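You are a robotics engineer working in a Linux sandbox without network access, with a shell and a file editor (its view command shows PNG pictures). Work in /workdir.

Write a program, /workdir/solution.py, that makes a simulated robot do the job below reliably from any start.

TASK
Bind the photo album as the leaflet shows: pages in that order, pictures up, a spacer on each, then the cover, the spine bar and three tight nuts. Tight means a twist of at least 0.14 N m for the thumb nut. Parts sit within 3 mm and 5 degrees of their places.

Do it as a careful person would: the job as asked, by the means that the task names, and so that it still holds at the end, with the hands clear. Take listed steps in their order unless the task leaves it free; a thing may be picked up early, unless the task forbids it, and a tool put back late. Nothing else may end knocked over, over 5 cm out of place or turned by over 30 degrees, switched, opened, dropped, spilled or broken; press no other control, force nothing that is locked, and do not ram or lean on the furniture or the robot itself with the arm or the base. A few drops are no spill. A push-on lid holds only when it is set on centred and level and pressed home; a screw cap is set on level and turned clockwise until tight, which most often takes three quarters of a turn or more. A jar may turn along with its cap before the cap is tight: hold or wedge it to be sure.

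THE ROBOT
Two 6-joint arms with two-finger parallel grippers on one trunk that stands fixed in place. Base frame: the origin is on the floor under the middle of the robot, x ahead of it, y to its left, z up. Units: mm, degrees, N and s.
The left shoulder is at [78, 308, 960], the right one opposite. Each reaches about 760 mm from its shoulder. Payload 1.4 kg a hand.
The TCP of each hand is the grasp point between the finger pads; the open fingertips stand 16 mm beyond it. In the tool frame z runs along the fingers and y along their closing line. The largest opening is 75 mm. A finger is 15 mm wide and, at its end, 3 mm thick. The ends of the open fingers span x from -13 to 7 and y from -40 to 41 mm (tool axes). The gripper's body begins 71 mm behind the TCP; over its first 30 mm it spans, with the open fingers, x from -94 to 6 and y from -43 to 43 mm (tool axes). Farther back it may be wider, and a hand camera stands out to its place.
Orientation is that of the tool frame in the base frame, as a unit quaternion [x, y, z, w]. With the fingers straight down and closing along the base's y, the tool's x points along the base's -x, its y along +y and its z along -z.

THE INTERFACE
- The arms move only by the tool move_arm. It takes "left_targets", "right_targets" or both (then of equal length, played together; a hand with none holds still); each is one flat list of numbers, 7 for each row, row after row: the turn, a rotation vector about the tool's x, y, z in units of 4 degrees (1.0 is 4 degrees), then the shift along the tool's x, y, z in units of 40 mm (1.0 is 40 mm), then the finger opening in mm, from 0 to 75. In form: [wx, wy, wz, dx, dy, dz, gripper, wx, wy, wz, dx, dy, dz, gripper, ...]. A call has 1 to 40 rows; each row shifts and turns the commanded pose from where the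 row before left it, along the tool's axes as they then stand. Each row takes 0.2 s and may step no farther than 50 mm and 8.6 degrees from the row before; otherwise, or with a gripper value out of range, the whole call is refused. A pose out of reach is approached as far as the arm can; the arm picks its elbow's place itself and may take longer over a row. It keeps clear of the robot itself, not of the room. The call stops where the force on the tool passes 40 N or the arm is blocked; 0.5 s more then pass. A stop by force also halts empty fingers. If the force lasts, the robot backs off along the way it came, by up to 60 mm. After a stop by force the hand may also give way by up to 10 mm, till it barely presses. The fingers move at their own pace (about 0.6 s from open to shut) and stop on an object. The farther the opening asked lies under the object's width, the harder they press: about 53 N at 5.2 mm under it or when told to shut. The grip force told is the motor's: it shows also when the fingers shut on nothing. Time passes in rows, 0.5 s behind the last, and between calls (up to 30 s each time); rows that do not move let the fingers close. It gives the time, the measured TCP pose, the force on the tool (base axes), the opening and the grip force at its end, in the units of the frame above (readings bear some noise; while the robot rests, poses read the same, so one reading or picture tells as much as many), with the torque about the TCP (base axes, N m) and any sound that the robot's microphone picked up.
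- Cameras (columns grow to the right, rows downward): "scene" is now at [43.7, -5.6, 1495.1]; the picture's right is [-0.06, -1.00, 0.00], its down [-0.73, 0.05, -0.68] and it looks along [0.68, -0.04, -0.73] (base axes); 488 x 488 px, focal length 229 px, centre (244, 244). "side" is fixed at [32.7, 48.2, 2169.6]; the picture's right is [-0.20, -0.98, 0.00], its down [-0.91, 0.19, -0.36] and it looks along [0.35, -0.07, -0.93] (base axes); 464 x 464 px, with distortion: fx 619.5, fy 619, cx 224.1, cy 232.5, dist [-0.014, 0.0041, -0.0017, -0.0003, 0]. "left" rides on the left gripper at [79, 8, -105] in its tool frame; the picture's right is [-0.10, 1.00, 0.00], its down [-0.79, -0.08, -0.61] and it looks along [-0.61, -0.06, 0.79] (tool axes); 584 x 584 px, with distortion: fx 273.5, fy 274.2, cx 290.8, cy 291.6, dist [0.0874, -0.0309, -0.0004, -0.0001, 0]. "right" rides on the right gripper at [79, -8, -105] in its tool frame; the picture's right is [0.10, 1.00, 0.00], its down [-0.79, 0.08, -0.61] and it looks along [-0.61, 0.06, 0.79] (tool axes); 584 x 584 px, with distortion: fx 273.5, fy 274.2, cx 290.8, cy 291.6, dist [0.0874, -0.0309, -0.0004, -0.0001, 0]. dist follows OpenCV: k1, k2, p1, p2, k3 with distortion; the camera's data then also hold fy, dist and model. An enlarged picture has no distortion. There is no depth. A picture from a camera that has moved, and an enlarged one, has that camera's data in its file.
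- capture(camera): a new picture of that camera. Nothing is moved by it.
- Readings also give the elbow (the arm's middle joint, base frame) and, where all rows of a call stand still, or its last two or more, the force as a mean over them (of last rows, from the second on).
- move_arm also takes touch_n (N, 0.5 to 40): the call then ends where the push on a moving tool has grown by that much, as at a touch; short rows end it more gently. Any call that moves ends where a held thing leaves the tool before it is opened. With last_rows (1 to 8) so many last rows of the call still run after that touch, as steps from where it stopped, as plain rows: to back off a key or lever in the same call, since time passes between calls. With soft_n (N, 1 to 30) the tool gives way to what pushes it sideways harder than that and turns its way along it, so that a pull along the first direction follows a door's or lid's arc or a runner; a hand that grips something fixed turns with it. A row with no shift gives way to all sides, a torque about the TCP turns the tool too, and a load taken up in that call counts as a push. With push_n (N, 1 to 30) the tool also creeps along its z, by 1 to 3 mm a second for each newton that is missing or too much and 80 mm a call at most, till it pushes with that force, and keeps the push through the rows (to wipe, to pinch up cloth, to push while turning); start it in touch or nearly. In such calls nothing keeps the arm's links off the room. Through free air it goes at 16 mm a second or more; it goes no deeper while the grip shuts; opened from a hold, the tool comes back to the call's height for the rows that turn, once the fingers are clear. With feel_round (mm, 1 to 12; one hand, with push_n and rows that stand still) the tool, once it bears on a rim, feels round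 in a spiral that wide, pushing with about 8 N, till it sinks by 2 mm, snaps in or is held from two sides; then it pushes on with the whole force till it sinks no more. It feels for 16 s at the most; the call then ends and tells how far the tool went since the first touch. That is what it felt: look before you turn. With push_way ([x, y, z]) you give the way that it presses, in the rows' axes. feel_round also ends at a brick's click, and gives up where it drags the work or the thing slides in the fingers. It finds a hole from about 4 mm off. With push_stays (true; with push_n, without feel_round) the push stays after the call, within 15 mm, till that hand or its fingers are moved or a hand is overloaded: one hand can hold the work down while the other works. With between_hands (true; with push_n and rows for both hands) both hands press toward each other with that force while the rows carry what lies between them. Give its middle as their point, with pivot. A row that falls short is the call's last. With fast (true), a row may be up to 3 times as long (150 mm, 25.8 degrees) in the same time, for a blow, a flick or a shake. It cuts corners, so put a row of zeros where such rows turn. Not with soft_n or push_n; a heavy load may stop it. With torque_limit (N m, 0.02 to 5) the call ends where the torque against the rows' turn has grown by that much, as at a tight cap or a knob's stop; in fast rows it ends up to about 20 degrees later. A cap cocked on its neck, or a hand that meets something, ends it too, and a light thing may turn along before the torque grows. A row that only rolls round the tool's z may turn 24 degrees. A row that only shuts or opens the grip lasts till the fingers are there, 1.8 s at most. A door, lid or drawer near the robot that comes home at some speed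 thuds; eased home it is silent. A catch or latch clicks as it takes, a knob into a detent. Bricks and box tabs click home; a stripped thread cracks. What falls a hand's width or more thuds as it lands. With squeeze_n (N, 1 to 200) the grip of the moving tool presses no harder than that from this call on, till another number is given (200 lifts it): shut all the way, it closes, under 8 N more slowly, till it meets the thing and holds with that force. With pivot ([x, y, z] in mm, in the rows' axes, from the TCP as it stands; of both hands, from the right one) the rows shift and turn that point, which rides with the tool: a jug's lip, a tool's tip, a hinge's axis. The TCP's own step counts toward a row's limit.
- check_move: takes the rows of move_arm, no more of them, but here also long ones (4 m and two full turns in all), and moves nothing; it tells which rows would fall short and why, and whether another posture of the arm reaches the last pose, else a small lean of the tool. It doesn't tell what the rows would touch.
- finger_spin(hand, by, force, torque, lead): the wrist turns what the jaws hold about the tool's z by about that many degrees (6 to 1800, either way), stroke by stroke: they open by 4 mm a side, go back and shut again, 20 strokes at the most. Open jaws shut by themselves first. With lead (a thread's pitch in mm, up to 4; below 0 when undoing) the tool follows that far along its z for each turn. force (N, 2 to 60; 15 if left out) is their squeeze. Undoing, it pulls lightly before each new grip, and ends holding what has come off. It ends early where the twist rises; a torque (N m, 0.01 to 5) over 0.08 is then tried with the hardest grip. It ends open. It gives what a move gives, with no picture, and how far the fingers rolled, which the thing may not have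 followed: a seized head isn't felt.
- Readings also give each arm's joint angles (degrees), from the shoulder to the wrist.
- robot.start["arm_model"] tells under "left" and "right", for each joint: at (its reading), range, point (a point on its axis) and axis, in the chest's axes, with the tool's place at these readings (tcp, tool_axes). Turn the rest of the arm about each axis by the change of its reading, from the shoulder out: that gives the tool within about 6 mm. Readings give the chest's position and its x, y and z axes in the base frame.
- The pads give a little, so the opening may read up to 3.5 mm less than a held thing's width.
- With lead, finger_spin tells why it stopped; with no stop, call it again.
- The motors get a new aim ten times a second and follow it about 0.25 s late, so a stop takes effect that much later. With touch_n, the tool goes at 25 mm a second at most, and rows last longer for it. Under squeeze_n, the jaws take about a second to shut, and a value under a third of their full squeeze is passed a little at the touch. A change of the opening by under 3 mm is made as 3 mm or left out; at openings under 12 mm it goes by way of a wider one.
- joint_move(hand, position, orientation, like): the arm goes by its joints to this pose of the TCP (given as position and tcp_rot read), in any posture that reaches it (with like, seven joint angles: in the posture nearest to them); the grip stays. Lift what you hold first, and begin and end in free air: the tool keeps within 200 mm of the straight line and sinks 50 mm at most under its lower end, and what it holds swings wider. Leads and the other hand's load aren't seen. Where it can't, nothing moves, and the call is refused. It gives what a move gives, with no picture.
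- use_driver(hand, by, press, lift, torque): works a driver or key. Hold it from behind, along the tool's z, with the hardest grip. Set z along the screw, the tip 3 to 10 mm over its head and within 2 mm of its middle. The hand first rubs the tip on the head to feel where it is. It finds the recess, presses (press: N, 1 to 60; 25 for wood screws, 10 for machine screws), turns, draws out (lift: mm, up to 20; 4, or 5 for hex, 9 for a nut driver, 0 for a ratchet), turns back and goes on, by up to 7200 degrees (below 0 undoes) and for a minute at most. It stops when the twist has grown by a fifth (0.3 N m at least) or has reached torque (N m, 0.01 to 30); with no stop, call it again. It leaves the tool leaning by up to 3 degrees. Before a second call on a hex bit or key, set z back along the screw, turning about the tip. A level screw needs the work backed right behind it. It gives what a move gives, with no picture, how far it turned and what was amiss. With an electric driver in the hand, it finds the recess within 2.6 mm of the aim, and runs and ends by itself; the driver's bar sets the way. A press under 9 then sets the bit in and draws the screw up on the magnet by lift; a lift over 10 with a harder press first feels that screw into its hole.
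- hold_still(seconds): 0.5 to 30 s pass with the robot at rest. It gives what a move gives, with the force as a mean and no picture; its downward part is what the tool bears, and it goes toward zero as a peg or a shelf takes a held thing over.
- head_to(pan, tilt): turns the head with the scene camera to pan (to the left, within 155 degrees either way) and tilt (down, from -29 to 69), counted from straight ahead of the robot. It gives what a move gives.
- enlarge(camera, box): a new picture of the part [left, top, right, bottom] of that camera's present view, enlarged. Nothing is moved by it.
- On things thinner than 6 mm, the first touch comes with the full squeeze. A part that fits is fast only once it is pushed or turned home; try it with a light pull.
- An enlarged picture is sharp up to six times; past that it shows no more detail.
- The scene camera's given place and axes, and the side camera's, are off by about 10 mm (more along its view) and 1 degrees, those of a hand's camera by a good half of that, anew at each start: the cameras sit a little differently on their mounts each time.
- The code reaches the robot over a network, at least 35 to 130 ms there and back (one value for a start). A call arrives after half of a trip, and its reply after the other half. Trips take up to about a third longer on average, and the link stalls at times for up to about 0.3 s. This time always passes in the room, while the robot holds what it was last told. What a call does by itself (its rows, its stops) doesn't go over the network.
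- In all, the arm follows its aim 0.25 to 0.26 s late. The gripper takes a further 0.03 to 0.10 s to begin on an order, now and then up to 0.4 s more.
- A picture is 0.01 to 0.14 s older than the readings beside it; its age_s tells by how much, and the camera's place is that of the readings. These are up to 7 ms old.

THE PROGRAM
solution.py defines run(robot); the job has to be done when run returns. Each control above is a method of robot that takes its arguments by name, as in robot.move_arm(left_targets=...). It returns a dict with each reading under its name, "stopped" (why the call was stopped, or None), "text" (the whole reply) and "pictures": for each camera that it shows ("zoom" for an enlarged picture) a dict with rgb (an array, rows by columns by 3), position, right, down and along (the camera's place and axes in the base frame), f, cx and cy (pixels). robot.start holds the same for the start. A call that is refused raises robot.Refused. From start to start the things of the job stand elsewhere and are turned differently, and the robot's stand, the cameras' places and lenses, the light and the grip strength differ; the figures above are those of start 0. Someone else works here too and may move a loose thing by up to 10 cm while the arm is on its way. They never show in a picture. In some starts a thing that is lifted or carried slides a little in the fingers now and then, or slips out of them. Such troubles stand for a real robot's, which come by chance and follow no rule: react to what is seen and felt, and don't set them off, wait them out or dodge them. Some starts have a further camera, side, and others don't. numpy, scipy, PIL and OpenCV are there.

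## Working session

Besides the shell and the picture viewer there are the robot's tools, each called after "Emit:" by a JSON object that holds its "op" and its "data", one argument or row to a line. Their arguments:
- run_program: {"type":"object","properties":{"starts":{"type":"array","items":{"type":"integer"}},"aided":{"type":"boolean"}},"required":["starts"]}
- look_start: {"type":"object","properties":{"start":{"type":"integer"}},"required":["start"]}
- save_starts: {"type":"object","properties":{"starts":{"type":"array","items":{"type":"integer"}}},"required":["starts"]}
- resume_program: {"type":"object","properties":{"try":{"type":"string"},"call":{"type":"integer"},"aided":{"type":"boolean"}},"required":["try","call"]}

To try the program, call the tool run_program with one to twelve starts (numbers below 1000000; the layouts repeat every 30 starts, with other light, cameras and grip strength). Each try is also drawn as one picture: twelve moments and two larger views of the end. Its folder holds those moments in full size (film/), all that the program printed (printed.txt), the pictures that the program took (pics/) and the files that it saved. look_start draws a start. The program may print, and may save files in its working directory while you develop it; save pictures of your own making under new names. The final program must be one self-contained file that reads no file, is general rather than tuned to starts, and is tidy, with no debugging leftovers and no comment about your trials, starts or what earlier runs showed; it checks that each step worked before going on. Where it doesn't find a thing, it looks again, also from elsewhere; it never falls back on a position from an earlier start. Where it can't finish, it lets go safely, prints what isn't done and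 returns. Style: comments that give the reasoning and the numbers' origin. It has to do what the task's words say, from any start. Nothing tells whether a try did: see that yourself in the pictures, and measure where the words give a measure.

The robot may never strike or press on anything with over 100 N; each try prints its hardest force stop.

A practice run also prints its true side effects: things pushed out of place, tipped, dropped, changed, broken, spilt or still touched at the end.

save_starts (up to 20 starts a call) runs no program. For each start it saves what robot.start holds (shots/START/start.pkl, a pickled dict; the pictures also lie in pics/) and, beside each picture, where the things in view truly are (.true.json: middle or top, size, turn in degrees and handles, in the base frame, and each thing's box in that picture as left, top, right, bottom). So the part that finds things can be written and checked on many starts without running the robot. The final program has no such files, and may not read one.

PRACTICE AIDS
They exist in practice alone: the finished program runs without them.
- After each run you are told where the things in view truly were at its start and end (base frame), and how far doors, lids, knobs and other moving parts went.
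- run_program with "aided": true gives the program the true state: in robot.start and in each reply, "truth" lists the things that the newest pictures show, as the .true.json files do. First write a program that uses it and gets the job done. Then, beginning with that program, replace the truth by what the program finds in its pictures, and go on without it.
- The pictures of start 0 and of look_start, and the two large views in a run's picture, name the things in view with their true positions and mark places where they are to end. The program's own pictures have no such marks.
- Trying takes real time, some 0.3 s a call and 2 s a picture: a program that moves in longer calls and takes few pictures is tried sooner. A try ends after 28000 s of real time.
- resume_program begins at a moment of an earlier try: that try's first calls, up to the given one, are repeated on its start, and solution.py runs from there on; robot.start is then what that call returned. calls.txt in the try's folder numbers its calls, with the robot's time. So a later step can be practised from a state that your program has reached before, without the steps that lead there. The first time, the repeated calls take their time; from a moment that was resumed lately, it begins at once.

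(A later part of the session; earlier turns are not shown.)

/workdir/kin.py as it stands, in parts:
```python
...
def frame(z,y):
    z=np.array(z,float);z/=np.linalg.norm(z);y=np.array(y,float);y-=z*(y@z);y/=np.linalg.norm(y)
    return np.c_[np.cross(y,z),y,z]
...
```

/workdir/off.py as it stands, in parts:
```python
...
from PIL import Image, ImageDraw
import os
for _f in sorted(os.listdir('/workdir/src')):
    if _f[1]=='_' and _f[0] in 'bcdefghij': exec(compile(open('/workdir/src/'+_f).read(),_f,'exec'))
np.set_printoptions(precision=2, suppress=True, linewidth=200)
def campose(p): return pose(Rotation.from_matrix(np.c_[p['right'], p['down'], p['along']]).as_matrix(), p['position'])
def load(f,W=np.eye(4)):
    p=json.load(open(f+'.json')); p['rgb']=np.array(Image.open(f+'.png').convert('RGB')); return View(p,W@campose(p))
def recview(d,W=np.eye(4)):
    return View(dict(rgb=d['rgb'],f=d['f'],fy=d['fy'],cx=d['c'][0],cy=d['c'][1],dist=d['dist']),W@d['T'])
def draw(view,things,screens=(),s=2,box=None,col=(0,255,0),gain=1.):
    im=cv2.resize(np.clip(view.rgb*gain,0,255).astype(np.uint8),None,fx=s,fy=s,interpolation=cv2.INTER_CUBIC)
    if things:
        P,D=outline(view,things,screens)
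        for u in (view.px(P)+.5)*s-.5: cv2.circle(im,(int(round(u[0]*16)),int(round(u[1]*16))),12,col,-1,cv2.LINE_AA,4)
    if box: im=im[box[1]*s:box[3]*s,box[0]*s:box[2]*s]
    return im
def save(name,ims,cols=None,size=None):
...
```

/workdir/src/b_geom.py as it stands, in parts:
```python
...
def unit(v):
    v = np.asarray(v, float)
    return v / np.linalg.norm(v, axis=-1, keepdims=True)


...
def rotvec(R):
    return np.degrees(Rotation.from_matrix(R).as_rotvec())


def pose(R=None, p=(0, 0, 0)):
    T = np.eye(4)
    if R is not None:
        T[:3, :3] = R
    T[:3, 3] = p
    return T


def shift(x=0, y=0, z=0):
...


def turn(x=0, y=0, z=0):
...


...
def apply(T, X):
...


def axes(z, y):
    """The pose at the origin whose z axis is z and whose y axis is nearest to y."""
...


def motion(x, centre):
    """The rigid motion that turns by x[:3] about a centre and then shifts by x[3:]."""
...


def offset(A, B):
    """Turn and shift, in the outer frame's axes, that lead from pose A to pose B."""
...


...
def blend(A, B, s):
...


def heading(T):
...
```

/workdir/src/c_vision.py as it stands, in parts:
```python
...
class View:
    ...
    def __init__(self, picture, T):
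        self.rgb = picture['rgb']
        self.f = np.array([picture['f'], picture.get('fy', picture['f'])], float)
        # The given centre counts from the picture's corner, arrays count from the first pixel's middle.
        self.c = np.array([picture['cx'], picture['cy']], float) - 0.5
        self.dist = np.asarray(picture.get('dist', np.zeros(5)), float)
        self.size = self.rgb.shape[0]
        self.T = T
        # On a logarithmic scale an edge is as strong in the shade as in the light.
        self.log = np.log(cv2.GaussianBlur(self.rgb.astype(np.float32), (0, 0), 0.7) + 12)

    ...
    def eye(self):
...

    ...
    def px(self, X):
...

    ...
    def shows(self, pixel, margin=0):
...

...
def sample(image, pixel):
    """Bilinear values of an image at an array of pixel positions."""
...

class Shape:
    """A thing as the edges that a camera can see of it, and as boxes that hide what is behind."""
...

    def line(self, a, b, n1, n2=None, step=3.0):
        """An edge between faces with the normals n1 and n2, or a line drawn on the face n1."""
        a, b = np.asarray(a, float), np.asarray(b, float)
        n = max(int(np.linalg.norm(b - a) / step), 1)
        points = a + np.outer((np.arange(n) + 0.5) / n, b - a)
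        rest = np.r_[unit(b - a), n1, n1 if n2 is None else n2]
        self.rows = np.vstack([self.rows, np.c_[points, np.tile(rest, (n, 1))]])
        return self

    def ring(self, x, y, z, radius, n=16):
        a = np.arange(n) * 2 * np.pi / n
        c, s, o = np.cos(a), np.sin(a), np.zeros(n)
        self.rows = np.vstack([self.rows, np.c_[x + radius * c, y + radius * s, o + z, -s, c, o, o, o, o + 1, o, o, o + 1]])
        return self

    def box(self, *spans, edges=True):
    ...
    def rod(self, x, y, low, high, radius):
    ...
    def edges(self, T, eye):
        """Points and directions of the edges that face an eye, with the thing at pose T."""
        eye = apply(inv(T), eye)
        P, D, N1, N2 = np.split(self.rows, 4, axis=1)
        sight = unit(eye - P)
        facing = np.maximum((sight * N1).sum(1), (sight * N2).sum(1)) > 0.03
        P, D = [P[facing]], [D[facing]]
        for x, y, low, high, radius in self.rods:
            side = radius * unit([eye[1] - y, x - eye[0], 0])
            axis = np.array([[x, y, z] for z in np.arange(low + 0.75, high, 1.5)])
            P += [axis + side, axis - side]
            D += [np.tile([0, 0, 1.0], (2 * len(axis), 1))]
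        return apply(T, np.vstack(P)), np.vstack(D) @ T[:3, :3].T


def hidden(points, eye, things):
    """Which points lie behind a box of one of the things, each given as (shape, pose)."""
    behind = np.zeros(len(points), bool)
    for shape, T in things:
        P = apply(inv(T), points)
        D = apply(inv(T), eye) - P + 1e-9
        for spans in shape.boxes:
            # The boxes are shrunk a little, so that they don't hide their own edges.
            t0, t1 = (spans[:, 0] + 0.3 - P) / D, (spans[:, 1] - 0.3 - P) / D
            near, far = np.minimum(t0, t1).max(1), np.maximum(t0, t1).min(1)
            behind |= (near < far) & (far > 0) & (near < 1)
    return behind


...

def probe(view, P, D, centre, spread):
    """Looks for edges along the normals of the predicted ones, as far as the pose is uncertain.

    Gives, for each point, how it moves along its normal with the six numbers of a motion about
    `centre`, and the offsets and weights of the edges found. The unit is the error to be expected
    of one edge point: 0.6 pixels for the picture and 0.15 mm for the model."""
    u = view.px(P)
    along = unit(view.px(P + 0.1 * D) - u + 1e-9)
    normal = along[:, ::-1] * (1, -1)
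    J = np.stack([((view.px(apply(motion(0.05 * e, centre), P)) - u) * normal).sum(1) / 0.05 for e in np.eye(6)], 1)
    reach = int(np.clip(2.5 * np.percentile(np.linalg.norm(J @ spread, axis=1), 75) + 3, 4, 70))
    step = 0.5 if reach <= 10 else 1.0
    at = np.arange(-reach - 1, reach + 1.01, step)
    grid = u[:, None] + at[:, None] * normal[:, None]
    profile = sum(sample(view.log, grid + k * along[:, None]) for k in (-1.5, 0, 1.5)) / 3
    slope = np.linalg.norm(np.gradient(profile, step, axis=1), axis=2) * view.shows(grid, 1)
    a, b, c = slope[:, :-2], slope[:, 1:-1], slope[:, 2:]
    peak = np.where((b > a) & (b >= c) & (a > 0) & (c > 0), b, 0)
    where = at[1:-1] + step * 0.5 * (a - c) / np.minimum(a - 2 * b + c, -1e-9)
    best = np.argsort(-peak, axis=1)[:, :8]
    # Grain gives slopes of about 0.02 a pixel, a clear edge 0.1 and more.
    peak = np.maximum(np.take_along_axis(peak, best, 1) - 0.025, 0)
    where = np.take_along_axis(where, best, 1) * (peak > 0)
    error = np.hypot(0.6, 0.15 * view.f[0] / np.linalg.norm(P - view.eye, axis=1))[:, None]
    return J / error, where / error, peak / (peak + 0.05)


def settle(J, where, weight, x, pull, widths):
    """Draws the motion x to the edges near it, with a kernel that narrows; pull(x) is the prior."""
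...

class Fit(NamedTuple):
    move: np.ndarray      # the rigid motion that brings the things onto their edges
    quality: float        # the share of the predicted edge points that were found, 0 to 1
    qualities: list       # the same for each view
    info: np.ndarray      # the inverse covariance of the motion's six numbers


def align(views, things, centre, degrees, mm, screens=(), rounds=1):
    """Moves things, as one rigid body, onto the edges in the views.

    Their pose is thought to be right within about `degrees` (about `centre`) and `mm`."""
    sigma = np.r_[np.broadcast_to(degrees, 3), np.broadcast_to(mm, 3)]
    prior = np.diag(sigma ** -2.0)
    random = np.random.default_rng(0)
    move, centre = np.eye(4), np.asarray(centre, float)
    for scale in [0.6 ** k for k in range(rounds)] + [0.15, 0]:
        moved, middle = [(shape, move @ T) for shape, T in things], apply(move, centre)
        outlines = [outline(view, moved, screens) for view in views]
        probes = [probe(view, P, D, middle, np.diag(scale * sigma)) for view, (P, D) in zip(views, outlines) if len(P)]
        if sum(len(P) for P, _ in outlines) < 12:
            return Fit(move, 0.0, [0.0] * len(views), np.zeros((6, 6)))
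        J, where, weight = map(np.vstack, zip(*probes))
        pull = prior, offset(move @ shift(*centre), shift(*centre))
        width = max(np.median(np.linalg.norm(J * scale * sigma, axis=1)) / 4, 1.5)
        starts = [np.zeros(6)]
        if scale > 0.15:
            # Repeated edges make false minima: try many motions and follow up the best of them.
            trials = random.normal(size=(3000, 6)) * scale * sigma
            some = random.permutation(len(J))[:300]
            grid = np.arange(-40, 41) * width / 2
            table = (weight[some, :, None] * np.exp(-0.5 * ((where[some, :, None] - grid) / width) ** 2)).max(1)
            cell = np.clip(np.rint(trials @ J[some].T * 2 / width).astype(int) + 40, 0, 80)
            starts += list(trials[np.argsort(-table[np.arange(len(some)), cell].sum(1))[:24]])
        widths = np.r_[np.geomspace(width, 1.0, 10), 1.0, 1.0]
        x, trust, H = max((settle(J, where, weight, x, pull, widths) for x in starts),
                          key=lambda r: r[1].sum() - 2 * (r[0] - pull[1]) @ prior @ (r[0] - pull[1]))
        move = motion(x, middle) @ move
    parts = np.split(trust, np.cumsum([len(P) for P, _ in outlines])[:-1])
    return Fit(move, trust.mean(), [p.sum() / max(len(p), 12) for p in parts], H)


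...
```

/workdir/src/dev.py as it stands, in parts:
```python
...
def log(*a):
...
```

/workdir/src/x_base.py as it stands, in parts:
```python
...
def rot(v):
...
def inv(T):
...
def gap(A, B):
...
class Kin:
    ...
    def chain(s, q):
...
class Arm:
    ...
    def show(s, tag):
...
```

View /workdir/v/m.png

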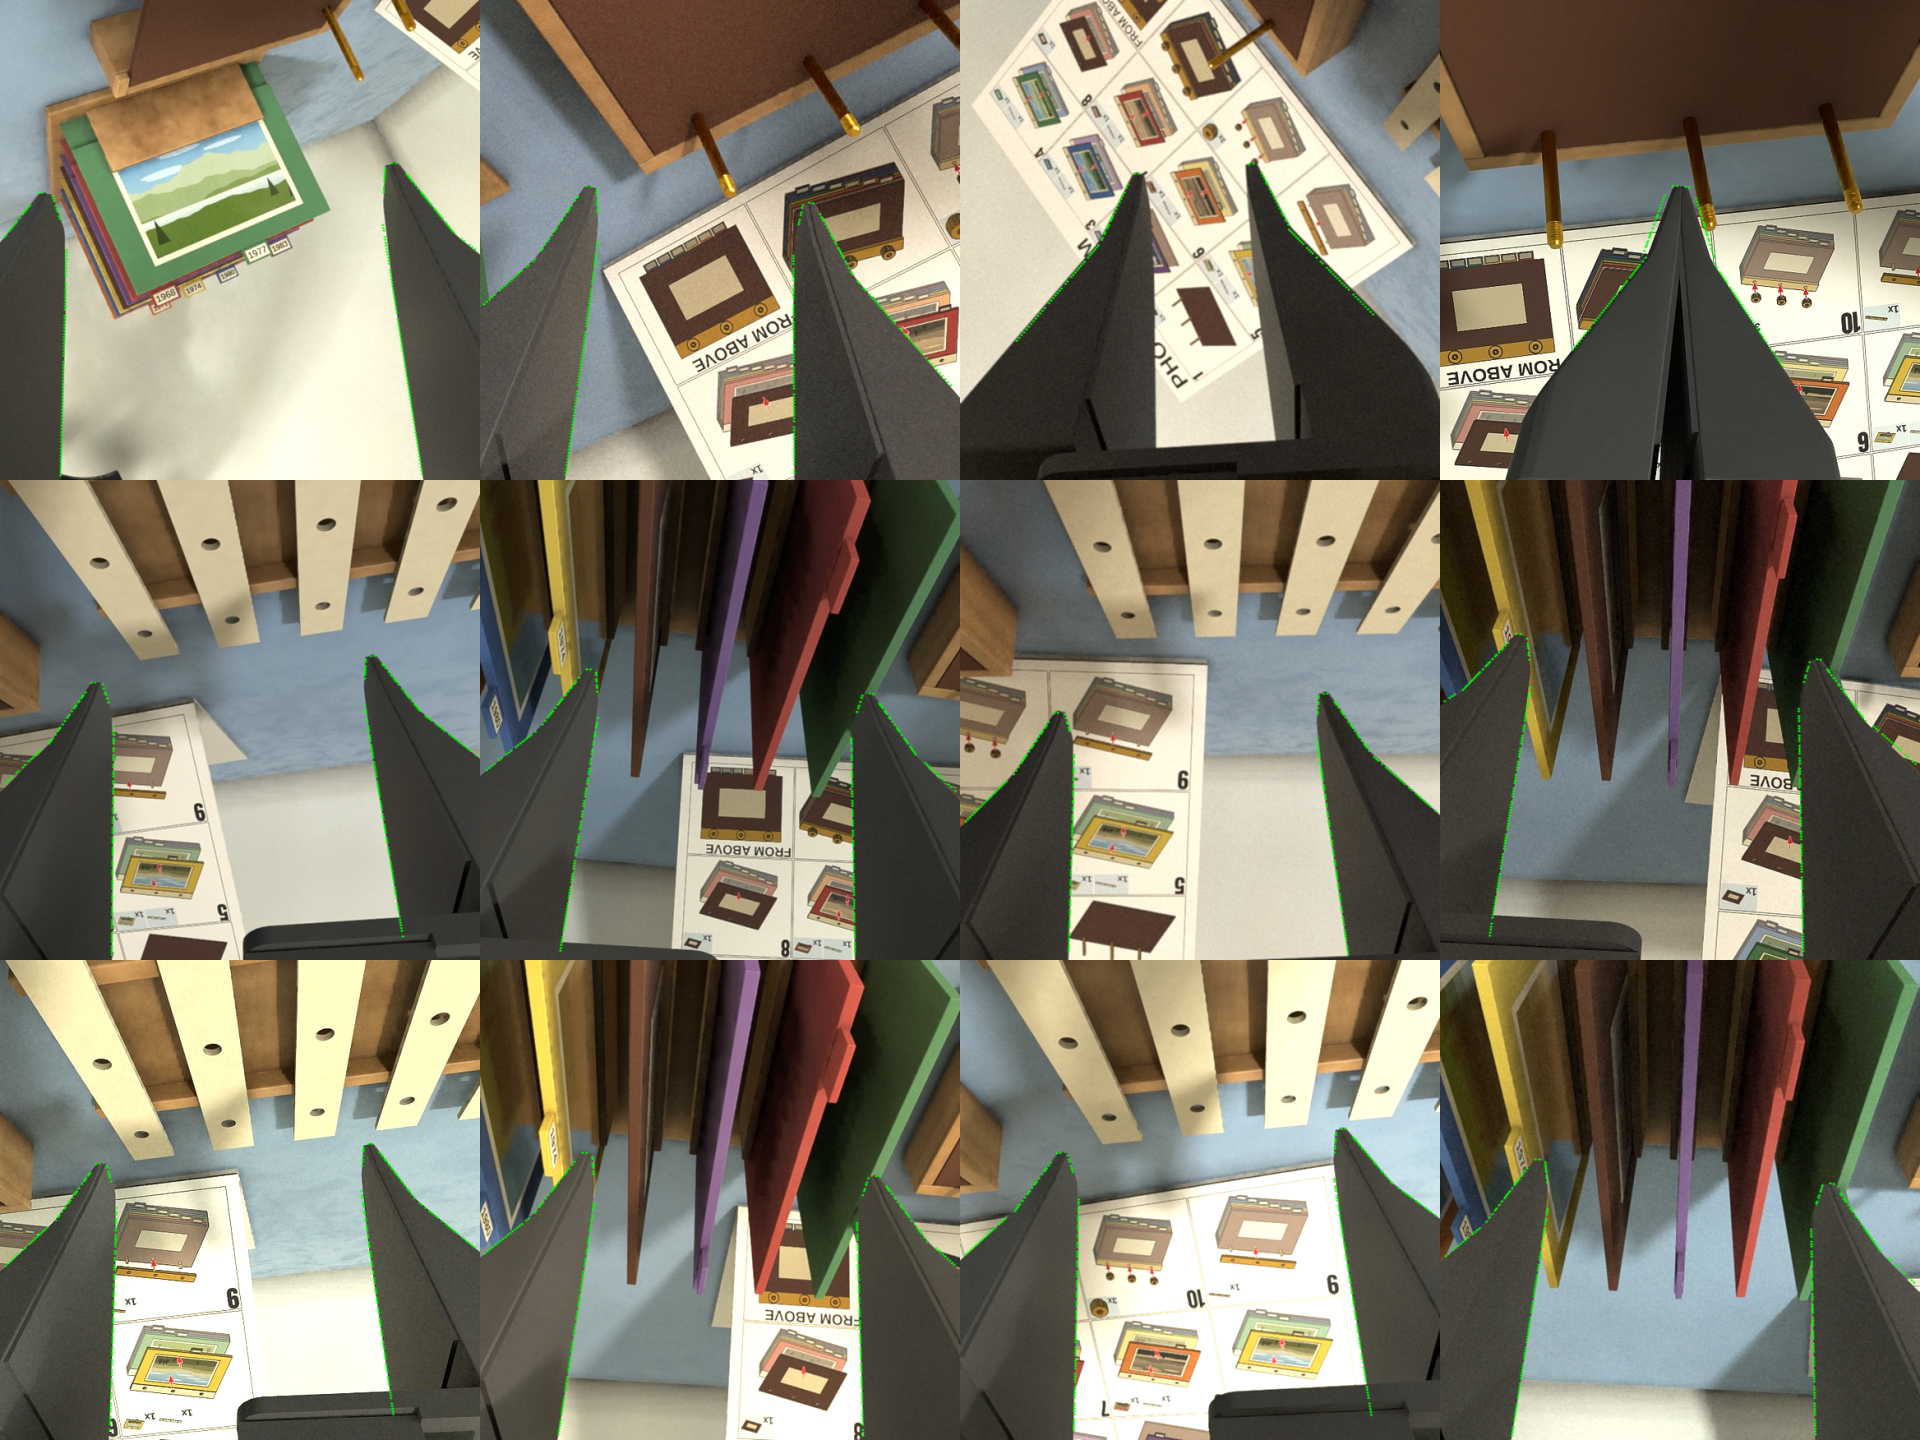

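```bash
cd /workdir && python - <<'E'
s=open('src/c_vision.py').read()
s=s.replace('''        rest = np.r_[unit(b - a), n1, n1 if n2 is None else n2]''','''        rest = np.r_[unit(b - a), n1, n2]''')
s=s.replace("def line(self, a, b, n1, n2=None, step=3.0):","def line(self, a, b, n1, n2=(0, 0, 0), step=2.0):")
s=s.replace("-s, c, o, o, o, o + 1, o, o, o + 1]])","-s, c, o, o, o, o + 1, o, o, o]])")
s=s.replace('''        facing = np.maximum((sight * N1).sum(1), (sight * N2).sum(1)) > 0.03
''','''        # An edge between two visible faces of one colour is too faint to be of use.
        facing = ((sight * N1).sum(1) > 0.02) != ((sight * N2).sum(1) > 0.02)
''')
i=s.index('def hidden('); j=s.index('def probe(')
s=s[:i]+'''def hidden(points, eye, things, balls):
    """Which points lie behind a box of one of the things (shape, pose) or a ball (x, y, z, radius)."""
    behind = np.zeros(len(points), bool)
    for shape, T in things:
        P = apply(inv(T), points)
        D = apply(inv(T), eye) - P + 1e-9
        for spans in shape.boxes:
            # The boxes are shrunk a little, so that they don't hide their own edges.
            t0, t1 = (spans[:, 0] + 0.3 - P) / D, (spans[:, 1] - 0.3 - P) / D
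            near, far = np.minimum(t0, t1).max(1), np.maximum(t0, t1).min(1)
            behind |= (near < far) & (far > 0) & (near < 1)
    centres = balls[:, :3] - eye
    depth = unit(points - eye) @ centres.T
    pierced = (centres ** 2).sum(1) - depth ** 2 < balls[:, 3] ** 2
    between = (depth > 30) & (depth < np.linalg.norm(points - eye, axis=1)[:, None])
    return behind | (pierced & between).any(1)


def outline(view, things):
    """The edge points and directions of the things that a view should show."""
    P, D = map(np.vstack, zip(*(shape.edges(T, view.eye) for shape, T in things)))
    keep = view.shows(view.px(P), 4) & ((P - view.eye) @ view.T[:3, 2] > 20)
    P, D = P[keep], D[keep]
    # One point to a cell of 4 pixels, or far and crowded edges would outvote the near ones.
    keep = np.unique(view.px(P) // 4 @ (1, 1000), return_index=True)[1]
    P, D = P[keep], D[keep]
    keep = ~hidden(P, view.eye, [*things, *view.screens], view.balls)
    return P[keep], D[keep]


'''+s[j:]
s=s.replace('''        self.T = T
''','''        self.T = T
        self.screens, self.balls = [], np.zeros((0, 4))      # the things and arms that may be in the way
''')
i=s.index('class Fit(')
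s=s[:i]+'''class Fit(NamedTuple):
    move: np.ndarray      # the rigid motion that brings the things onto their edges
    quality: float        # the share of the predicted edge points that were found, 0 to 1
    qualities: list       # the same for each view
    spread: np.ndarray    # the covariance of the motion's six numbers


def doubt(degrees, mm):
    """The covariance of a pose that is right within about so many degrees and millimetres."""
    return np.diag(np.r_[np.broadcast_to(degrees, 3), np.broadcast_to(mm, 3)] ** 2.0)


def align(views, things, centre, spread, rounds=1):
    """Moves things as one rigid body onto the edges in the views; spread is the doubt about centre."""
    prior, root = np.linalg.inv(spread), np.linalg.cholesky(spread)
    random = np.random.default_rng(0)
    move, centre = np.eye(4), np.asarray(centre, float)
    for scale in [0.6 ** k for k in range(rounds)] + [0.15, 0]:
        moved, middle = [(shape, move @ T) for shape, T in things], apply(move, centre)
        outlines = [outline(view, moved) for view in views]
        if sum(len(P) for P, _ in outlines) < 12:
            return Fit(move, 0.0, [0.0] * len(views), spread)
        probes = [probe(view, P, D, middle, scale * root) for view, (P, D) in zip(views, outlines) if len(P)]
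        J, where, weight = map(np.vstack, zip(*probes))
        pull = prior, offset(move @ shift(*centre), shift(*centre))
        width = max(scale * np.median(np.linalg.norm(J @ root, axis=1)) / 4, 1.5)
        starts = [np.zeros(6)]
        if scale > 0.15:
            # Repeated edges make false minima: try many motions and follow up the best of them.
            trials = random.normal(size=(4000, 6)) @ root.T * scale
            some = random.permutation(len(J))[:300]
            grid = np.arange(-40, 41) * width / 2
            table = (weight[some, :, None] * np.exp(-0.5 * ((where[some, :, None] - grid) / width) ** 2)).max(1)
            cell = np.clip(np.rint(trials @ J[some].T * 2 / width).astype(int) + 40, 0, 80)
            starts += list(trials[np.argsort(-table[np.arange(len(some)), cell].sum(1))[:20]])
        widths = np.r_[np.geomspace(width, 1.0, 10), 1.0, 1.0]
        x, trust, H = max((settle(J, where, weight, x, pull, widths) for x in starts),
                          key=lambda r: r[1].sum() - 2 * (r[0] - pull[1]) @ prior @ (r[0] - pull[1]))
        move = motion(x, middle) @ move
    parts = np.split(trust, np.cumsum([len(P) for P, _ in outlines])[:-1])
    return Fit(move, trust.mean(), [p.sum() / max(len(p), 12) for p in parts], np.linalg.inv(H + prior))


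def carry(views, move):
    """Corrects the pose of a camera's views; the arms, which are seen from it, go along."""
    for view in views:
        view.T = move @ view.T
        view.balls = np.c_[apply(move, view.balls[:, :3]), view.balls[:, 3]]


def level_map(views, z, low, high, pitch):
    """The views redrawn as one map of the level z; rows run along x and columns along y."""
    x, y = (np.arange(a, b, pitch) for a, b in zip(low, high))
    X = np.stack([*np.meshgrid(x, y, indexing='ij'), np.full((len(x), len(y)), z)], -1)
    image, inside = np.zeros(X.shape, np.float32), np.zeros(X.shape[:2], bool)
    for view in views:
        u = view.px(X)
        shown = view.shows(u) & ((X - view.eye) @ view.T[:3, 2] > 20)
        image[shown] = sample(view.log, u)[shown]
        inside |= shown
    return image, inside


def search(views, shape, z, low, high, headings, pitch=2.0):
    """Where a flat pattern of lines along x and y best fits the level z: (score, pose), best first."""
    image, inside = level_map(views, z, low, high, pitch)
    image = cv2.GaussianBlur(image, (0, 0), 1.0)
    inside = cv2.erode(inside.astype(np.uint8), np.ones((7, 7), np.uint8))
    slopes = np.stack(np.gradient(image, axis=(0, 1)), -1) * inside[..., None, None]
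    half = int(np.linalg.norm(shape.rows[:, :2], axis=1).max() / pitch) + 1
    scores = np.zeros((len(headings), *inside.shape), np.float32)
    for score, angle in zip(scores, headings):
        R = rot((0, 0, angle))[:2, :2].astype(np.float32)
        strength = np.linalg.norm(slopes @ R, axis=2)
        for k in (0, 1):
            edge = np.maximum(strength[..., k] - strength[..., 1 - k], 0)
            cells = np.rint(shape.rows[abs(shape.rows[:, 3 + k]) < 0.1, :2] @ R.T / pitch).astype(int) + half
            kernel = np.zeros((2 * half + 1,) * 2, np.float32)
            np.add.at(kernel, tuple(cells.T), 1 / len(shape.rows))
            score += cv2.filter2D(edge / (edge + 0.06), -1, kernel, borderType=cv2.BORDER_CONSTANT)
    best = scores.max(0)
    peaks = np.argwhere((best == ndimage.maximum_filter(best, 5)) & (best > 0.6 * best.max()))
    found = [(best[i, j], shift(low[0] + i * pitch, low[1] + j * pitch, z) @ turn(z=headings[scores[:, i, j].argmax()]))
             for i, j in peaks]
    return sorted(found, key=lambda item: -item[0])


'''
open('src/c_vision.py','w').write(s)
E
cat > src/d_things.py <<'E'
# ---------------------------------------------------------------- the things
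# A part's frame has its origin under its middle hole, z up as in the finished album and x toward
# the spine. The jig's frame, at the foot of its middle post, is the world's. All sizes were
# measured in pictures taken from many sides.

X_AXIS, Y_AXIS, UP = np.eye(3)
POSTS = np.array([[0, -58.0, 0], [0, 0, 0], [0, 58.0, 0]])
TIP = 50.0            # height of the posts
TABLE = -40.0         # the jig holds the album's back 40 mm over the table
RAILS = -25.0         # top of the rails on which the strips lie
PAGE_TOPS = 108.0     # fore-edges of the pages that stand in their rack
SLOT_PITCH = 34.0


def jig_shape():
    """The wooden frame, the album's back in it, and the posts."""
    shape = Shape().box((-129, 20.5), (-94.5, 94.5), (-4.5, 0), edges=False)
    shape.box((-99, 20.5), (-94.5, 94.5), (TABLE, -1), edges=False)
    shape.line((20.6, -93, -0.35), (20.6, 93, -0.35), UP, X_AXIS)
    shape.line((11.5, -84, -0.3), (11.5, 84, -0.3), UP)
    shape.line((-128.8, -70, -4.4), (-128.8, 70, -4.4), -X_AXIS)
    for s in (-1, 1):
        shape.box((-136.8, -99), sorted((s * 72.8, s * 94.5)), (TABLE, -1), edges=False)
        shape.line((-135, s * 94.65, -0.35), (19, s * 94.65, -0.35), UP, s * Y_AXIS)
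        shape.line((-128, s * 85.5, -0.1), (10, s * 85.5, -0.1), UP)
        shape.line((-135, s * 94.8, -39), (19, s * 94.8, -39), s * Y_AXIS)
        shape.line((20, s * 94.6, -38), (20, s * 94.6, -2), s * Y_AXIS, X_AXIS)
        shape.line((-136.8, s * 94.3, -38), (-136.8, s * 94.3, -2), s * Y_AXIS, -X_AXIS)
        shape.line((-136.6, s * 72.8, -38), (-136.6, s * 72.8, -7), -s * Y_AXIS, -X_AXIS)
        shape.line((-136.8, s * 74, -39.2), (-136.8, s * 93, -39.2), -X_AXIS)
    for _, y, _ in POSTS:
        shape.rod(0, y, 0, TIP - 3, 2.5).box((-2, 2), (y - 2, y + 2), (0, TIP), edges=False)
    return shape


def part_shape(spine, leaf=0):
    """A strip with three holes, `spine` thick, with or without a leaf `leaf` thick on it."""
    shape = Shape().box((-129 if leaf else -11, 11), (-85, 85), (0, spine))
    if leaf > spine:
        shape.box((-129, -11.5), (-85, 85), (0, leaf), edges=False)
        shape.line((-129, -85, leaf), (-129, 85, leaf), UP, -X_AXIS)
        for s in (-1, 1):
            shape.line((-129, s * 85, leaf), (-11.5, s * 85, leaf), UP, s * Y_AXIS)
    for _, y, _ in POSTS:
        shape.ring(0, y, spine, 3.0)
    return shape


def flat_pattern(*rectangles):
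    shape = Shape()
    for (x0, x1), (y0, y1) in rectangles:
        corners = [(x0, y0, 0), (x1, y0, 0), (x1, y1, 0), (x0, y1, 0)]
        for a, b in zip(corners, corners[1:] + corners[:1]):
            shape.line(a, b, UP)
    return shape


JIG = jig_shape()
SPACER, BAR, PAGE, COVER = part_shape(3), part_shape(6), part_shape(2, 5), part_shape(5, 5)
# The page rack's frame lies on the level of the pages' tops; its dividers end 80 mm lower.
PAGE_RACK = Shape().box((-100, 100), (-125, 125), (-148, -80), edges=False)
STANDING = shift(0, -2.5, -129) @ axes(Y_AXIS, -X_AXIS)


class Part:
    def __init__(self, name, shape, T):
        self.name, self.shape, self.T = name, shape, T


E
cat > src/e_arm.py <<'E'
# ---------------------------------------------------------------- the arms

class Trouble(Exception):
    """A step that could not be done."""


JOINTS = [0, 1, 3, 4, 5, 6]      # the third of the seven readings belongs to no joint


class Chain:
    """The nominal kinematics of one arm, in the base frame."""

    def __init__(self, model, chest):
        self.at = np.array(model['at'])[JOINTS]
        self.low, self.high = np.array(model['range'], float)[JOINTS].T
        self.low[2] = 20      # the elbow is straight at 14 degrees and must not come near it
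        self.points = apply(chest, np.array(model['point'])[JOINTS])
        self.axes = unit(np.array(model['axis'])[JOINTS]) @ chest[:3, :3].T
        self.tool = chest @ pose(Rotation.from_matrix(np.transpose(model['tool_axes'])).as_matrix(), model['tcp'])

    def links(self, q):
        """The tool's pose, and a point and the axis of each joint."""
        R, p, points, directions = np.eye(3), np.zeros(3), [], []
        for step, point, axis in zip(rot(self.axes * (q - self.at)[:, None]), self.points, self.axes):
            points.append(R @ point + p)
            directions.append(R @ axis)
            R = R @ step
            p = points[-1] - R @ point
        return pose(R, p) @ self.tool, np.array(points), np.array(directions)

    def solve(self, T, q):
        """Joint angles near q that give the pose T, whatever their limits; None if there are none."""
        scale = np.array([3.0, 3, 3, 1, 1, 1])
        for _ in range(40):
            tool, points, directions = self.links(q)
            error = offset(tool, T) * scale
            if abs(error).max() < 0.02:
                return q
            J = twists(directions, points, tool[:3, 3]) * scale[:, None]
            step = np.linalg.solve(J.T @ J + 0.01 * np.eye(6), J.T @ error)
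            q = q + step * min(1, 20 / abs(step).max())
        return None


def twists(directions, points, at):
    """How a pose at a place turns and shifts for one degree about each of these axes (columns)."""
    return np.vstack([directions.T, np.radians(np.cross(directions, at - points)).T])


def finger_shape(opening):
    """The outline of the fingers as their own camera sees it, in the tool frame."""
    shape = Shape()
    for s in (-1, 1):
        for a, b, normal in (((5.0, 3.7, 11.6), (5.8, 7.3, -11.9), X_AXIS),
                             ((8.2, 6.7, -16.3), (9.6, 17.2, -43.5), X_AXIS),
                             ((6.7, 0.5, 13.2), (6.6, 2.5, 13.3), X_AXIS),
                             ((4.2, 0.25, 16.2), (-2.9, 0.2, 16.1), -s * Y_AXIS),
                             ((-9.2, -0.2, 13.2), (-51.7, 2.3, -35.5), -s * Y_AXIS)):
            shape.line(*((np.add(end, (0, opening / 2, 0)) * (1, s, 1)) for end in (a, b)), normal, step=0.7)
    return shape


@functools.lru_cache
def hand_balls(opening):
    """The hand as balls (x, y, z, radius) in the tool frame."""
    balls = []
    # Each finger is a wedge: at the depth z it reaches from x = far to 7 and is 2 r thick.
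    for z, far, r in ((14, -7, 2), (10, -11, 2.2), (5, -16, 2.6), (0, -20, 3), (-6, -26, 3.5), (-13, -33, 4),
                      (-21, -42, 5.5), (-31, -55, 7.5), (-44, -80, 11), (-60, -94, 16)):
        for x in np.linspace(far + r, 7 - r, int((7 - far) / (1.6 * r)) + 1):
            balls += [(x, s * (opening / 2 + r), z, r) for s in (-1, 1)]
    balls += [(x, y, -84, 20) for x in np.linspace(-76, -12, 4) for y in np.linspace(-27, 27, 3)]      # the body
    balls += [(-44, 0, z, 36) for z in (-120, -145, -170)]                                            # its motor
    balls += [(x, 0, -125, 12) for x in range(0, 80, 18)] + [(86, 0, -114, 24)]                       # the camera
    return np.array(balls)


class Arm:
    """One arm, moved in the world's frame by a model of where its hand truly is.

    The readings are the motors'; the hand lies some millimetres and degrees from them. The model
    has 28 numbers, which a Kalman filter learns from what the hand's camera sees: the pose of the
    arm's base (6), the joints' zeros (6), their sag under the hand's weight (3), the play of the
    first joint (1), the camera's seat (6), and a rest (6) that is forgotten as the hand travels."""

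    BASE, ZEROS, SAG, PLAY, SEAT, REST = slice(0, 6), slice(6, 12), slice(12, 15), 15, slice(16, 22), slice(22, 28)
    # Means and spreads as found by fitting the model to several arms; the fourth joint errs most.
    MEAN = np.r_[np.zeros(6), 0, 0.5, 0, 2.0, 0, 0, 0, 0.5, 0.5, 0.12, np.zeros(12)]
    SPREAD = np.r_[1, 1, 1.2, 15, 12, 10, 0.7, 1, 1, 2.2, 1.7, 1, 0.3, 0.4, 0.4, 0.04,
                   0.4, 0.4, 0.4, 1, 1, 1, 0.15, 0.15, 0.15, 0.7, 0.7, 0.7]
    # How far (degrees) each joint stays behind its aim by friction; the first one's play is included.
    SLACK = np.array([0.25, 0.25, 0.3, 0.3, 0.2, 0.15])

    def __init__(self, robot, side):
        start = robot.start
        self.robot, self.side, self.sign = robot, side, 1 if side == 'left' else -1
        self.chain = Chain(start['arm_model'][side], pose(np.transpose(start['chest axes']), start['chest position']))
        self.base = np.eye(4)
        self.state, self.spread = self.MEAN.copy(), np.diag(self.SPREAD ** 2)
        self.sense, self.trim, self.lag = np.zeros(6), np.zeros(6), 0.0
        self.q = np.array(start[side + '_joint angles'])[JOINTS]
        self.read(start)
        self.aim, self.goal = self.reading, self.q
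        self.mount = inv(self.reading) @ camera_pose(start['pictures'][side])
        self.grip, self.held = 75.0, None

    # ---- the model

    def read(self, reply):
        self.reply = reply
        self.reading = pose(Rotation.from_quat(reply[self.side + '_tcp_rot']).as_matrix(), reply[self.side + '_position'])
        self.opening = reply[self.side + '_opening']
        self.force = np.array(reply[self.side + '_contact_force'])
        self.torque = np.array(reply[self.side + '_torque'])
        angles = np.array(reply[self.side + '_joint angles'])[JOINTS]
        # The TCP's position is read more finely than the angles of the three large joints.
        tool, points, directions = self.chain.links(angles)
        J = twists(directions, points, tool[:3, 3]) / np.array([0.1, 0.1, 0.1, 0.2, 0.2, 0.2])[:, None]
        error = offset(tool, self.reading) / np.array([0.1, 0.1, 0.1, 0.2, 0.2, 0.2])
        self.arrive(angles + np.linalg.solve(J.T @ J + np.eye(6) / 0.06 ** 2, J.T @ error))

    def arrive(self, q):
        """Takes note that the motors have come to the angles q."""
        self.lag = np.clip(self.lag + (q[0] - self.q[0]) / max(self.state[self.PLAY], 0.03), -1, 1)
        keep = np.ones(28)
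        keep[self.REST] = np.exp(-abs(q - self.q).max() / 12)
        self.state = self.state * keep
        self.spread = self.spread * np.outer(keep, keep) + np.diag((1 - keep ** 2) * self.SPREAD ** 2)
        self.q = q

    def loads(self, q):
        """The lever (100 mm) of the hand's weight about the second, fourth and fifth joint, as columns."""
        tool, points, directions = self.chain.links(q)
        lever = -np.cross(directions, apply(tool, (-25, 0, -85)) - points)[:, 2] / 100
        return np.diag(lever - (0, 4, 0, 0, 0, 0))[:, [1, 3, 4]]

    def bends(self, q):
        return self.state[self.ZEROS] + self.loads(q) @ self.state[self.SAG]

    def mounted(self):
        """The pose of the nominal arm's base in the world, and that of the hand on its tool."""
        seat = self.state[self.SEAT]
        return self.base @ motion(self.state[self.BASE], self.chain.points[0]), pose(rot(seat[:3]), seat[3:])

    def links(self, q):
        base, seat = self.mounted()
        tool, points, directions = self.chain.links(q + self.bends(q))
        hand = base @ tool @ seat
        return motion(self.state[self.REST], hand[:3, 3]) @ hand, apply(base, points), directions @ base[:3, :3].T

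    @property
    def angles(self):
        """The joint angles now, with the first joint's play taken out."""
        return self.q - np.eye(6)[0] * self.lag * self.state[self.PLAY]

    @property
    def hand(self):
        return self.links(self.angles)[0]

    def solve(self, T, seed=None):
        """The joint angles that bring the hand to the world pose T, or None."""
        seed = self.goal if seed is None else np.asarray(seed, float)
        base, seat = self.mounted()
        q = self.chain.solve(inv(base) @ inv(motion(self.state[self.REST], T[:3, 3])) @ T @ inv(seat), seed)
        return None if q is None else q - self.bends(q - self.bends(q))

    def margin(self, q):
        """How far (degrees) the nearest joint is from its limit."""
        return -99.0 if q is None else np.minimum(q - self.chain.low, self.chain.high - q).min()

    def sensitivity(self):
        """How the hand's pose changes with each number of the model."""
        hand, points, directions = self.links(self.angles)
        at, R, B = hand[:3, 3], hand[:3, :3], self.base[:3, :3]
        J = twists(directions, points, at)
        return np.hstack([twists(B.T, points[:1], at), np.vstack([0 * B, B]), J, J @ self.loads(self.q),
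                          -self.lag * J[:, :1], np.kron(np.eye(2), R), np.eye(6)])

    def doubt(self):
        J = self.sensitivity()
        return J @ self.spread @ J.T + doubt(0.05, 0.2)

    def learn(self, hand, spread):
        """Takes in that the hand was seen at this pose, with this doubt left."""
        before = self.doubt()
        gain = self.spread @ self.sensitivity().T @ np.linalg.inv(before)
        for _ in range(3):
            self.state = self.state + gain @ offset(self.hand, hand)
        after = np.linalg.inv(np.linalg.inv(before) + np.linalg.inv(spread + doubt(0.03, 0.1)))
        self.spread = self.spread - gain @ (before - after) @ gain.T

    def balls(self, q=None, opening=None):
        """The hand and the arm as balls in the world."""
        hand, points, directions = self.links(self.angles if q is None else q)
        own = hand_balls(round(self.opening if opening is None else opening))
        arm = np.vstack([np.linspace(points[1], points[2], 5), np.linspace(points[2], points[3], 7),
                         points[4], points[4] + 0.7 * (points[4] - apply(hand, (-44, 0, -167)))])
        return np.vstack([np.c_[apply(hand, own[:, :3]), own[:, 3]], np.c_[arm, np.full(len(arm), 44.0)]])

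    # ---- moving

    def follow(self, path, grip=None, pace=1.0, **options):
        """Moves through a list of joint angles; gives the reason of an early stop, or None.

        Each aim lies ahead of its goal by the joint's slack, on the side toward which it moves."""
        self.grip = self.grip if grip is None else float(grip)
        aims, last = [self.aim], self.goal
        for q in path:
            self.sense = np.clip(self.sense + (q - last) / 0.1, -1, 1)
            self.trim = self.trim * np.exp(-abs(q - last).max() / 25)
            lead = self.trim + self.sense * self.SLACK
            n = int(max(np.divide(gap(aims[-1], self.chain.links(q + lead)[0]), (30, 7))) / pace) + 1
            aims += [self.chain.links(last + (q - last) * (i + 1) / n + lead)[0] for i in range(n)]
            last = q
        self.goal = last
        for k in range(1, len(aims), 40):
            steps = [inv(a) @ b for a, b in zip(aims[k - 1:k + 39], aims[k:k + 40])]
            rows = [float(v) for D in steps for v in (*rotvec(D[:3, :3]) / 4, *D[:3, 3] / 40, self.grip)]
            reply = self.robot.move_arm(**{self.side + '_targets': rows}, **options)
            if len(path) > 1 and not reply['stopped']:
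                self.arrive(path[-2])
            self.read(reply)
            if reply['stopped']:
                log('STOPPED', self.side, reply['stopped'], self.force)  # dev
                self.aim, self.goal = self.reading, self.angles
                self.sense, self.trim = np.zeros(6), np.zeros(6)
                return reply['stopped']
        self.aim = aims[-1]
        return None

    def trace(self, poses, seed=None):
        """The joint angles along a list of world poses, or None where the arm cannot follow them."""
        path = [self.goal if seed is None else seed]
        for T in poses:
            path.append(self.solve(T, path[-1]))
            if self.margin(path[-1]) < 0:
                return None
        return path[1:]

    def line(self, T, step=15.0, **options):
        """Moves the hand along a straight line to T, `step` mm a row."""
        start = self.links(self.goal)[0]
        n = int(max(np.divide(gap(start, T), (step, 5)))) + 1
        path = self.trace([blend(start, T, (i + 1) / n) for i in range(n)])
        if path is None:
            raise Trouble(f'the {self.side} arm cannot reach far enough')
        return self.follow(path, **options)

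    def rebase(self):
        """Lets the next move count from where the arm has come to, not from where it was sent."""
        self.trim = np.clip(self.trim + self.goal - self.angles, -1.2, 1.2)
        self.goal = self.angles

    def home_in(self, T, points=((0, 0, 0),), within=0.8, tries=5):
        """Corrects the hand by its readings until these points of it are that near their places."""
        for _ in range(tries):
            if np.linalg.norm(apply(self.hand, points) - apply(T, points), axis=1).max() < within:
                break
            self.rebase()
            self.line(T)

    def set_grip(self, opening, **options):
        self.follow([self.goal], grip=opening, **options)


def camera_pose(picture):
    R = np.transpose([picture['right'], picture['down'], picture['along']])
    return pose(Rotation.from_matrix(R).as_matrix(), picture['position'])


E
cat > src/a_head.py <<'E'
"""Binds the photo album."""
import functools
import itertools
from typing import NamedTuple

import cv2
import numpy as np
from scipy import ndimage
from scipy.optimize import linear_sum_assignment
from scipy.spatial.transform import Rotation


E
python - <<'E'
s=open('/workdir/off.py').read()
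s=s.replace("_f[0] in 'bcdefghij'","_f[0] in 'abcdefghij'").replace("import os\n","import os\nlog=print\ndef dump(*a,**k): pass\n")
s=s.replace("def draw(view,things,screens=(),s=2","def draw(view,things,s=2").replace("outline(view,things,screens)","outline(view,things)")
open('/workdir/off.py','w').write(s)
E
cat > t.py <<'E'
exec(open('off.py').read())
ims=[]
for s in range(10):
    r=pickle.load(open(f'runs/008_start{s}/rec.pkl','rb'))
    sc=recview(r['scene']); tiles=[recview(r[f'tile{i}']) for i in range(3)]; t=time.time()
    pat=flat_pattern(((-130,11.5),(-85.5,85.5)),((-137,20.6),(-94.6,94.6)))
    res=[]
    for z in (780,):
        res+=search(tiles,pat,z,(200,-500),(750,500),np.arange(-30,31,2.))[:3]
    print(s,round(time.time()-t,2),r['S'][:2],[(round(float(a),2),T[:2,3].round(),round(heading(T))) for a,T in res])
    W=inv(res[0][1]); j=recview(r['jig'],W); carry(tiles,W)
    f=align([j],[(JIG,np.eye(4))],(-60,0,0),doubt(1.2,(12,6,15)),2); carry([j]+tiles,inv(f.move)); print('  jig',round(f.quality,2),j.eye)
    t=time.time()
    res=search(tiles,flat_pattern(((-11,11),(-85,85))),RAILS+3,(-300,100),(150,650),np.arange(-120,-59,2.))
    print('  strips',round(time.time()-t,2),[(round(float(a),2),*T[:2,3].round().astype(int).tolist(),round(heading(T))) for a,T in res[:10]])
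    comb=flat_pattern(*[((-85,85),(k*34-2.5,k*34+2.5)) for k in range(-3,4)])
    res=search(tiles,comb,PAGE_TOPS,(-300,-600),(150,-100),np.arange(-30,31,2.))
    print('  rack',round(time.time()-t,2),[(round(float(a),2),*T[:2,3].round().astype(int).tolist(),round(heading(T))) for a,T in res[:6]])
    if s<2:
        im,_=level_map(tiles,PAGE_TOPS,(-300,-600),(150,650),1.5); ims.append(np.clip(np.exp(im)-12,0,255).astype(np.uint8)[::-1,::-1])
save('m',ims,1)
E
python t.py
```

```text
0 1.06 [594. -40.] [(0.61, array([600., -48.]), -2), (0.51, array([592., -48.]), -2), (0.45, array([578., -46.]), 0)]
  jig 0.75 [-575.37   39.1   709.24]
  strips 0.49 [(0.84, -64, 338, -90), (0.84, -64, 294, -90), (0.83, -64, 250, -90), (0.82, -64, 206, -90), (0.82, -66, 382, -90), (0.82, -64, 162, -90), (0.81, -64, 360, -90), (0.8, -64, 316, -90), (0.8, -64, 272, -90), (0.79, -64, 428, -90)]
  rack 0.99 [(0.69, -78, -290, 0), (0.66, -78, -256, 0), (0.62, -78, -324, 0), (0.58, -80, -222, 0), (0.58, -136, -246, -14), (0.57, -128, -248, -14)]
1 0.99 [494. -40.] [(0.68, array([492., -48.]), 0), (0.45, array([520., -48.]), 0), (0.45, array([512., -48.]), 0)]
  jig 0.76 [-457.98   42.64  709.19]
  strips 0.46 [(0.84, -64, 338, -90), (0.83, -64, 294, -90), (0.83, -64, 206, -90), (0.83, -64, 250, -90), (0.83, -64, 382, -90), (0.83, -64, 162, -90), (0.81, -64, 426, -90), (0.79, -62, 272, -90), (0.79, -62, 316, -90), (0.79, -62, 360, -90)]
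  rack 0.96 [(0.68, -76, -290, 0), (0.67, -76, -256, 0), (0.6, -76, -324, 0), (0.6, -76, -222, 0), (0.55, -86, -272, -14), (0.54, -110, -266, -16)]
2 1.1 [494.  10.] [(0.66, array([498.,   2.]), 0), (0.55, array([488.,   2.]), 0), (0.47, array([534.,   2.]), 0)]
  jig 0.75 [-462.64   -4.97  702.45]
  strips 0.5 [(0.84, -64, 382, -90), (0.84, -64, 250, -90), (0.84, -64, 294, -90), (0.83, -64, 206, -90), (0.83, -64, 162, -90), (0.83, -64, 338, -90), (0.82, -64, 426, -90), (0.8, -60, 360, -90), (0.8, -60, 316, -90), (0.79, -60, 228, -90)]
  rack 1.01 [(0.68, -76, -290, 0), (0.64, -76, -256, 0), (0.61, -76, -324, 0), (0.55, -114, -264, -16), (0.55, -98, -268, -16), (0.55, -78, -222, 0)]
3 1.05 [494. -90.] [(0.67, array([492., -76.]), 0), (0.42, array([488., 158.]), 0), (0.42, array([464., 158.]), 0)]
  jig 0.77 [-455.28   86.43  700.39]
  strips 0.48 [(0.84, -64, 382, -90), (0.83, -64, 162, -90), (0.83, -64, 338, -90), (0.83, -64, 294, -90), (0.82, -64, 206, -90), (0.82, -64, 250, -90), (0.82, -64, 426, -90), (0.79, -60, 360, -90), (0.79, -60, 316, -90), (0.78, -62, 184, -90)]
  rack 0.94 [(0.66, -76, -290, 0), (0.64, -76, -256, 0), (0.59, -78, -222, 0), (0.59, -76, -320, 0), (0.53, -92, -268, -16), (0.52, -100, -266, -16)]
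4 0.99 [494. -40.] [(0.65, array([502., -48.]), 0), (0.46, array([480., -48.]), 0), (0.42, array([502., -72.]), 0)]
  jig 0.78 [-453.     46.23  695.12]
  strips 0.43 [(0.84, -64, 338, -90), (0.83, -64, 294, -90), (0.83, -64, 162, -90), (0.82, -64, 250, -90), (0.82, -64, 206, -90), (0.82, -64, 382, -90), (0.82, -62, 426, -90), (0.8, -60, 316, -90), (0.79, -62, 360, -90), (0.79, -60, 272, -90)]
  rack 0.93 [(0.68, -74, -290, 0), (0.66, -76, -256, 0), (0.61, -76, -320, 0), (0.6, -76, -222, 0), (0.54, -86, -270, -14), (0.52, -94, -300, -16)]
5 1.0 [594.  60.] [(0.64, array([586.,  64.]), 0), (0.44, array([ 534., -246.]), -4), (0.44, array([556., 288.]), 0)]
  jig 0.72 [-545.85  -60.44  698.89]
  strips 0.49 [(0.84, -64, 206, -90), (0.83, -64, 382, -90), (0.83, -64, 162, -90), (0.82, -64, 250, -90), (0.82, -64, 338, -90), (0.82, -62, 360, -90), (0.81, -64, 294, -90), (0.81, -62, 428, -90), (0.81, -62, 316, -90), (0.8, -64, 272, -90)]
  rack 0.96 [(0.68, -78, -290, 0), (0.62, -132, -254, -8), (0.62, -100, -278, -8), (0.61, -78, -324, 0), (0.61, -82, -256, 0), (0.6, -124, -260, -12)]
6 1.02 [544.  10.] [(0.64, array([538.,  -6.]), 0), (0.54, array([528.,  -6.]), 0), (0.43, array([506., 296.]), 0)]
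  jig 0.75 [-511.3    -0.61  713.08]
  strips 0.46 [(0.84, -64, 250, -90), (0.84, -64, 294, -90), (0.83, -64, 338, -90), (0.83, -64, 206, -90), (0.83, -64, 162, -90), (0.83, -64, 382, -90), (0.82, -62, 426, -90), (0.8, -62, 228, -90), (0.8, -62, 316, -90), (0.8, -64, 360, -90)]
  rack 0.94 [(0.69, -78, -290, 0), (0.64, -78, -256, 0), (0.62, -78, -324, 0), (0.58, -128, -254, -6), (0.55, -100, -268, -16), (0.55, -116, -264, -18)]
7 1.09 [544. -40.] [(0.6, array([554., -22.]), 0), (0.43, array([520., 212.]), 0), (0.42, array([518., 302.]), 0)]
  jig 0.78 [-499.95   36.05  690.1 ]
  strips 0.49 [(0.85, -64, 338, -90), (0.84, -64, 294, -90), (0.83, -64, 250, -90), (0.82, -64, 206, -90), (0.82, -64, 382, -90), (0.82, -64, 162, -90), (0.81, -62, 428, -90), (0.8, -62, 316, -90), (0.8, -64, 360, -90), (0.8, -62, 272, -90)]
  rack 0.99 [(0.68, -76, -290, 0), (0.65, -78, -256, 0), (0.6, -76, -324, 0), (0.58, -80, -222, 0), (0.55, -110, -266, -16), (0.52, -94, -302, -16)]
8 1.02 [494.  10.] [(0.62, array([492.,  -2.]), 0), (0.42, array([472., 300.]), 0), (0.41, array([462., 300.]), 0)]
  jig 0.75 [-473.54   -6.4   713.89]
  strips 0.44 [(0.84, -64, 382, -90), (0.84, -64, 294, -90), (0.83, -64, 250, -90), (0.83, -64, 162, -90), (0.83, -64, 206, -90), (0.82, -64, 338, -90), (0.81, -64, 426, -90), (0.81, -62, 316, -90), (0.8, -60, 360, -90), (0.79, -60, 228, -90)]
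  rack 0.88 [(0.69, -76, -290, 0), (0.63, -76, -256, 0), (0.62, -76, -324, 0), (0.55, -114, -264, -16), (0.54, -80, -222, 0), (0.53, -76, -358, 0)]
9 1.05 [544.  60.] [(0.63, array([538.,  56.]), 0), (0.45, array([ 488., -250.]), -4), (0.43, array([ 490., -214.]), -2)]
  jig 0.7 [-516.51  -54.75  708.35]
  strips 0.48 [(0.84, -64, 206, -90), (0.83, -64, 382, -90), (0.83, -64, 294, -90), (0.83, -64, 162, -90), (0.83, -64, 250, -90), (0.82, -64, 338, -90), (0.81, -62, 428, -90), (0.81, -60, 360, -90), (0.8, -62, 316, -90), (0.79, -62, 184, -90)]
  rack 0.96 [(0.7, -80, -290, 0), (0.63, -82, -256, 0), (0.62, -80, -324, 0), (0.61, -130, -254, -6), (0.6, -142, -252, -8), (0.58, -130, -274, -22)]
```

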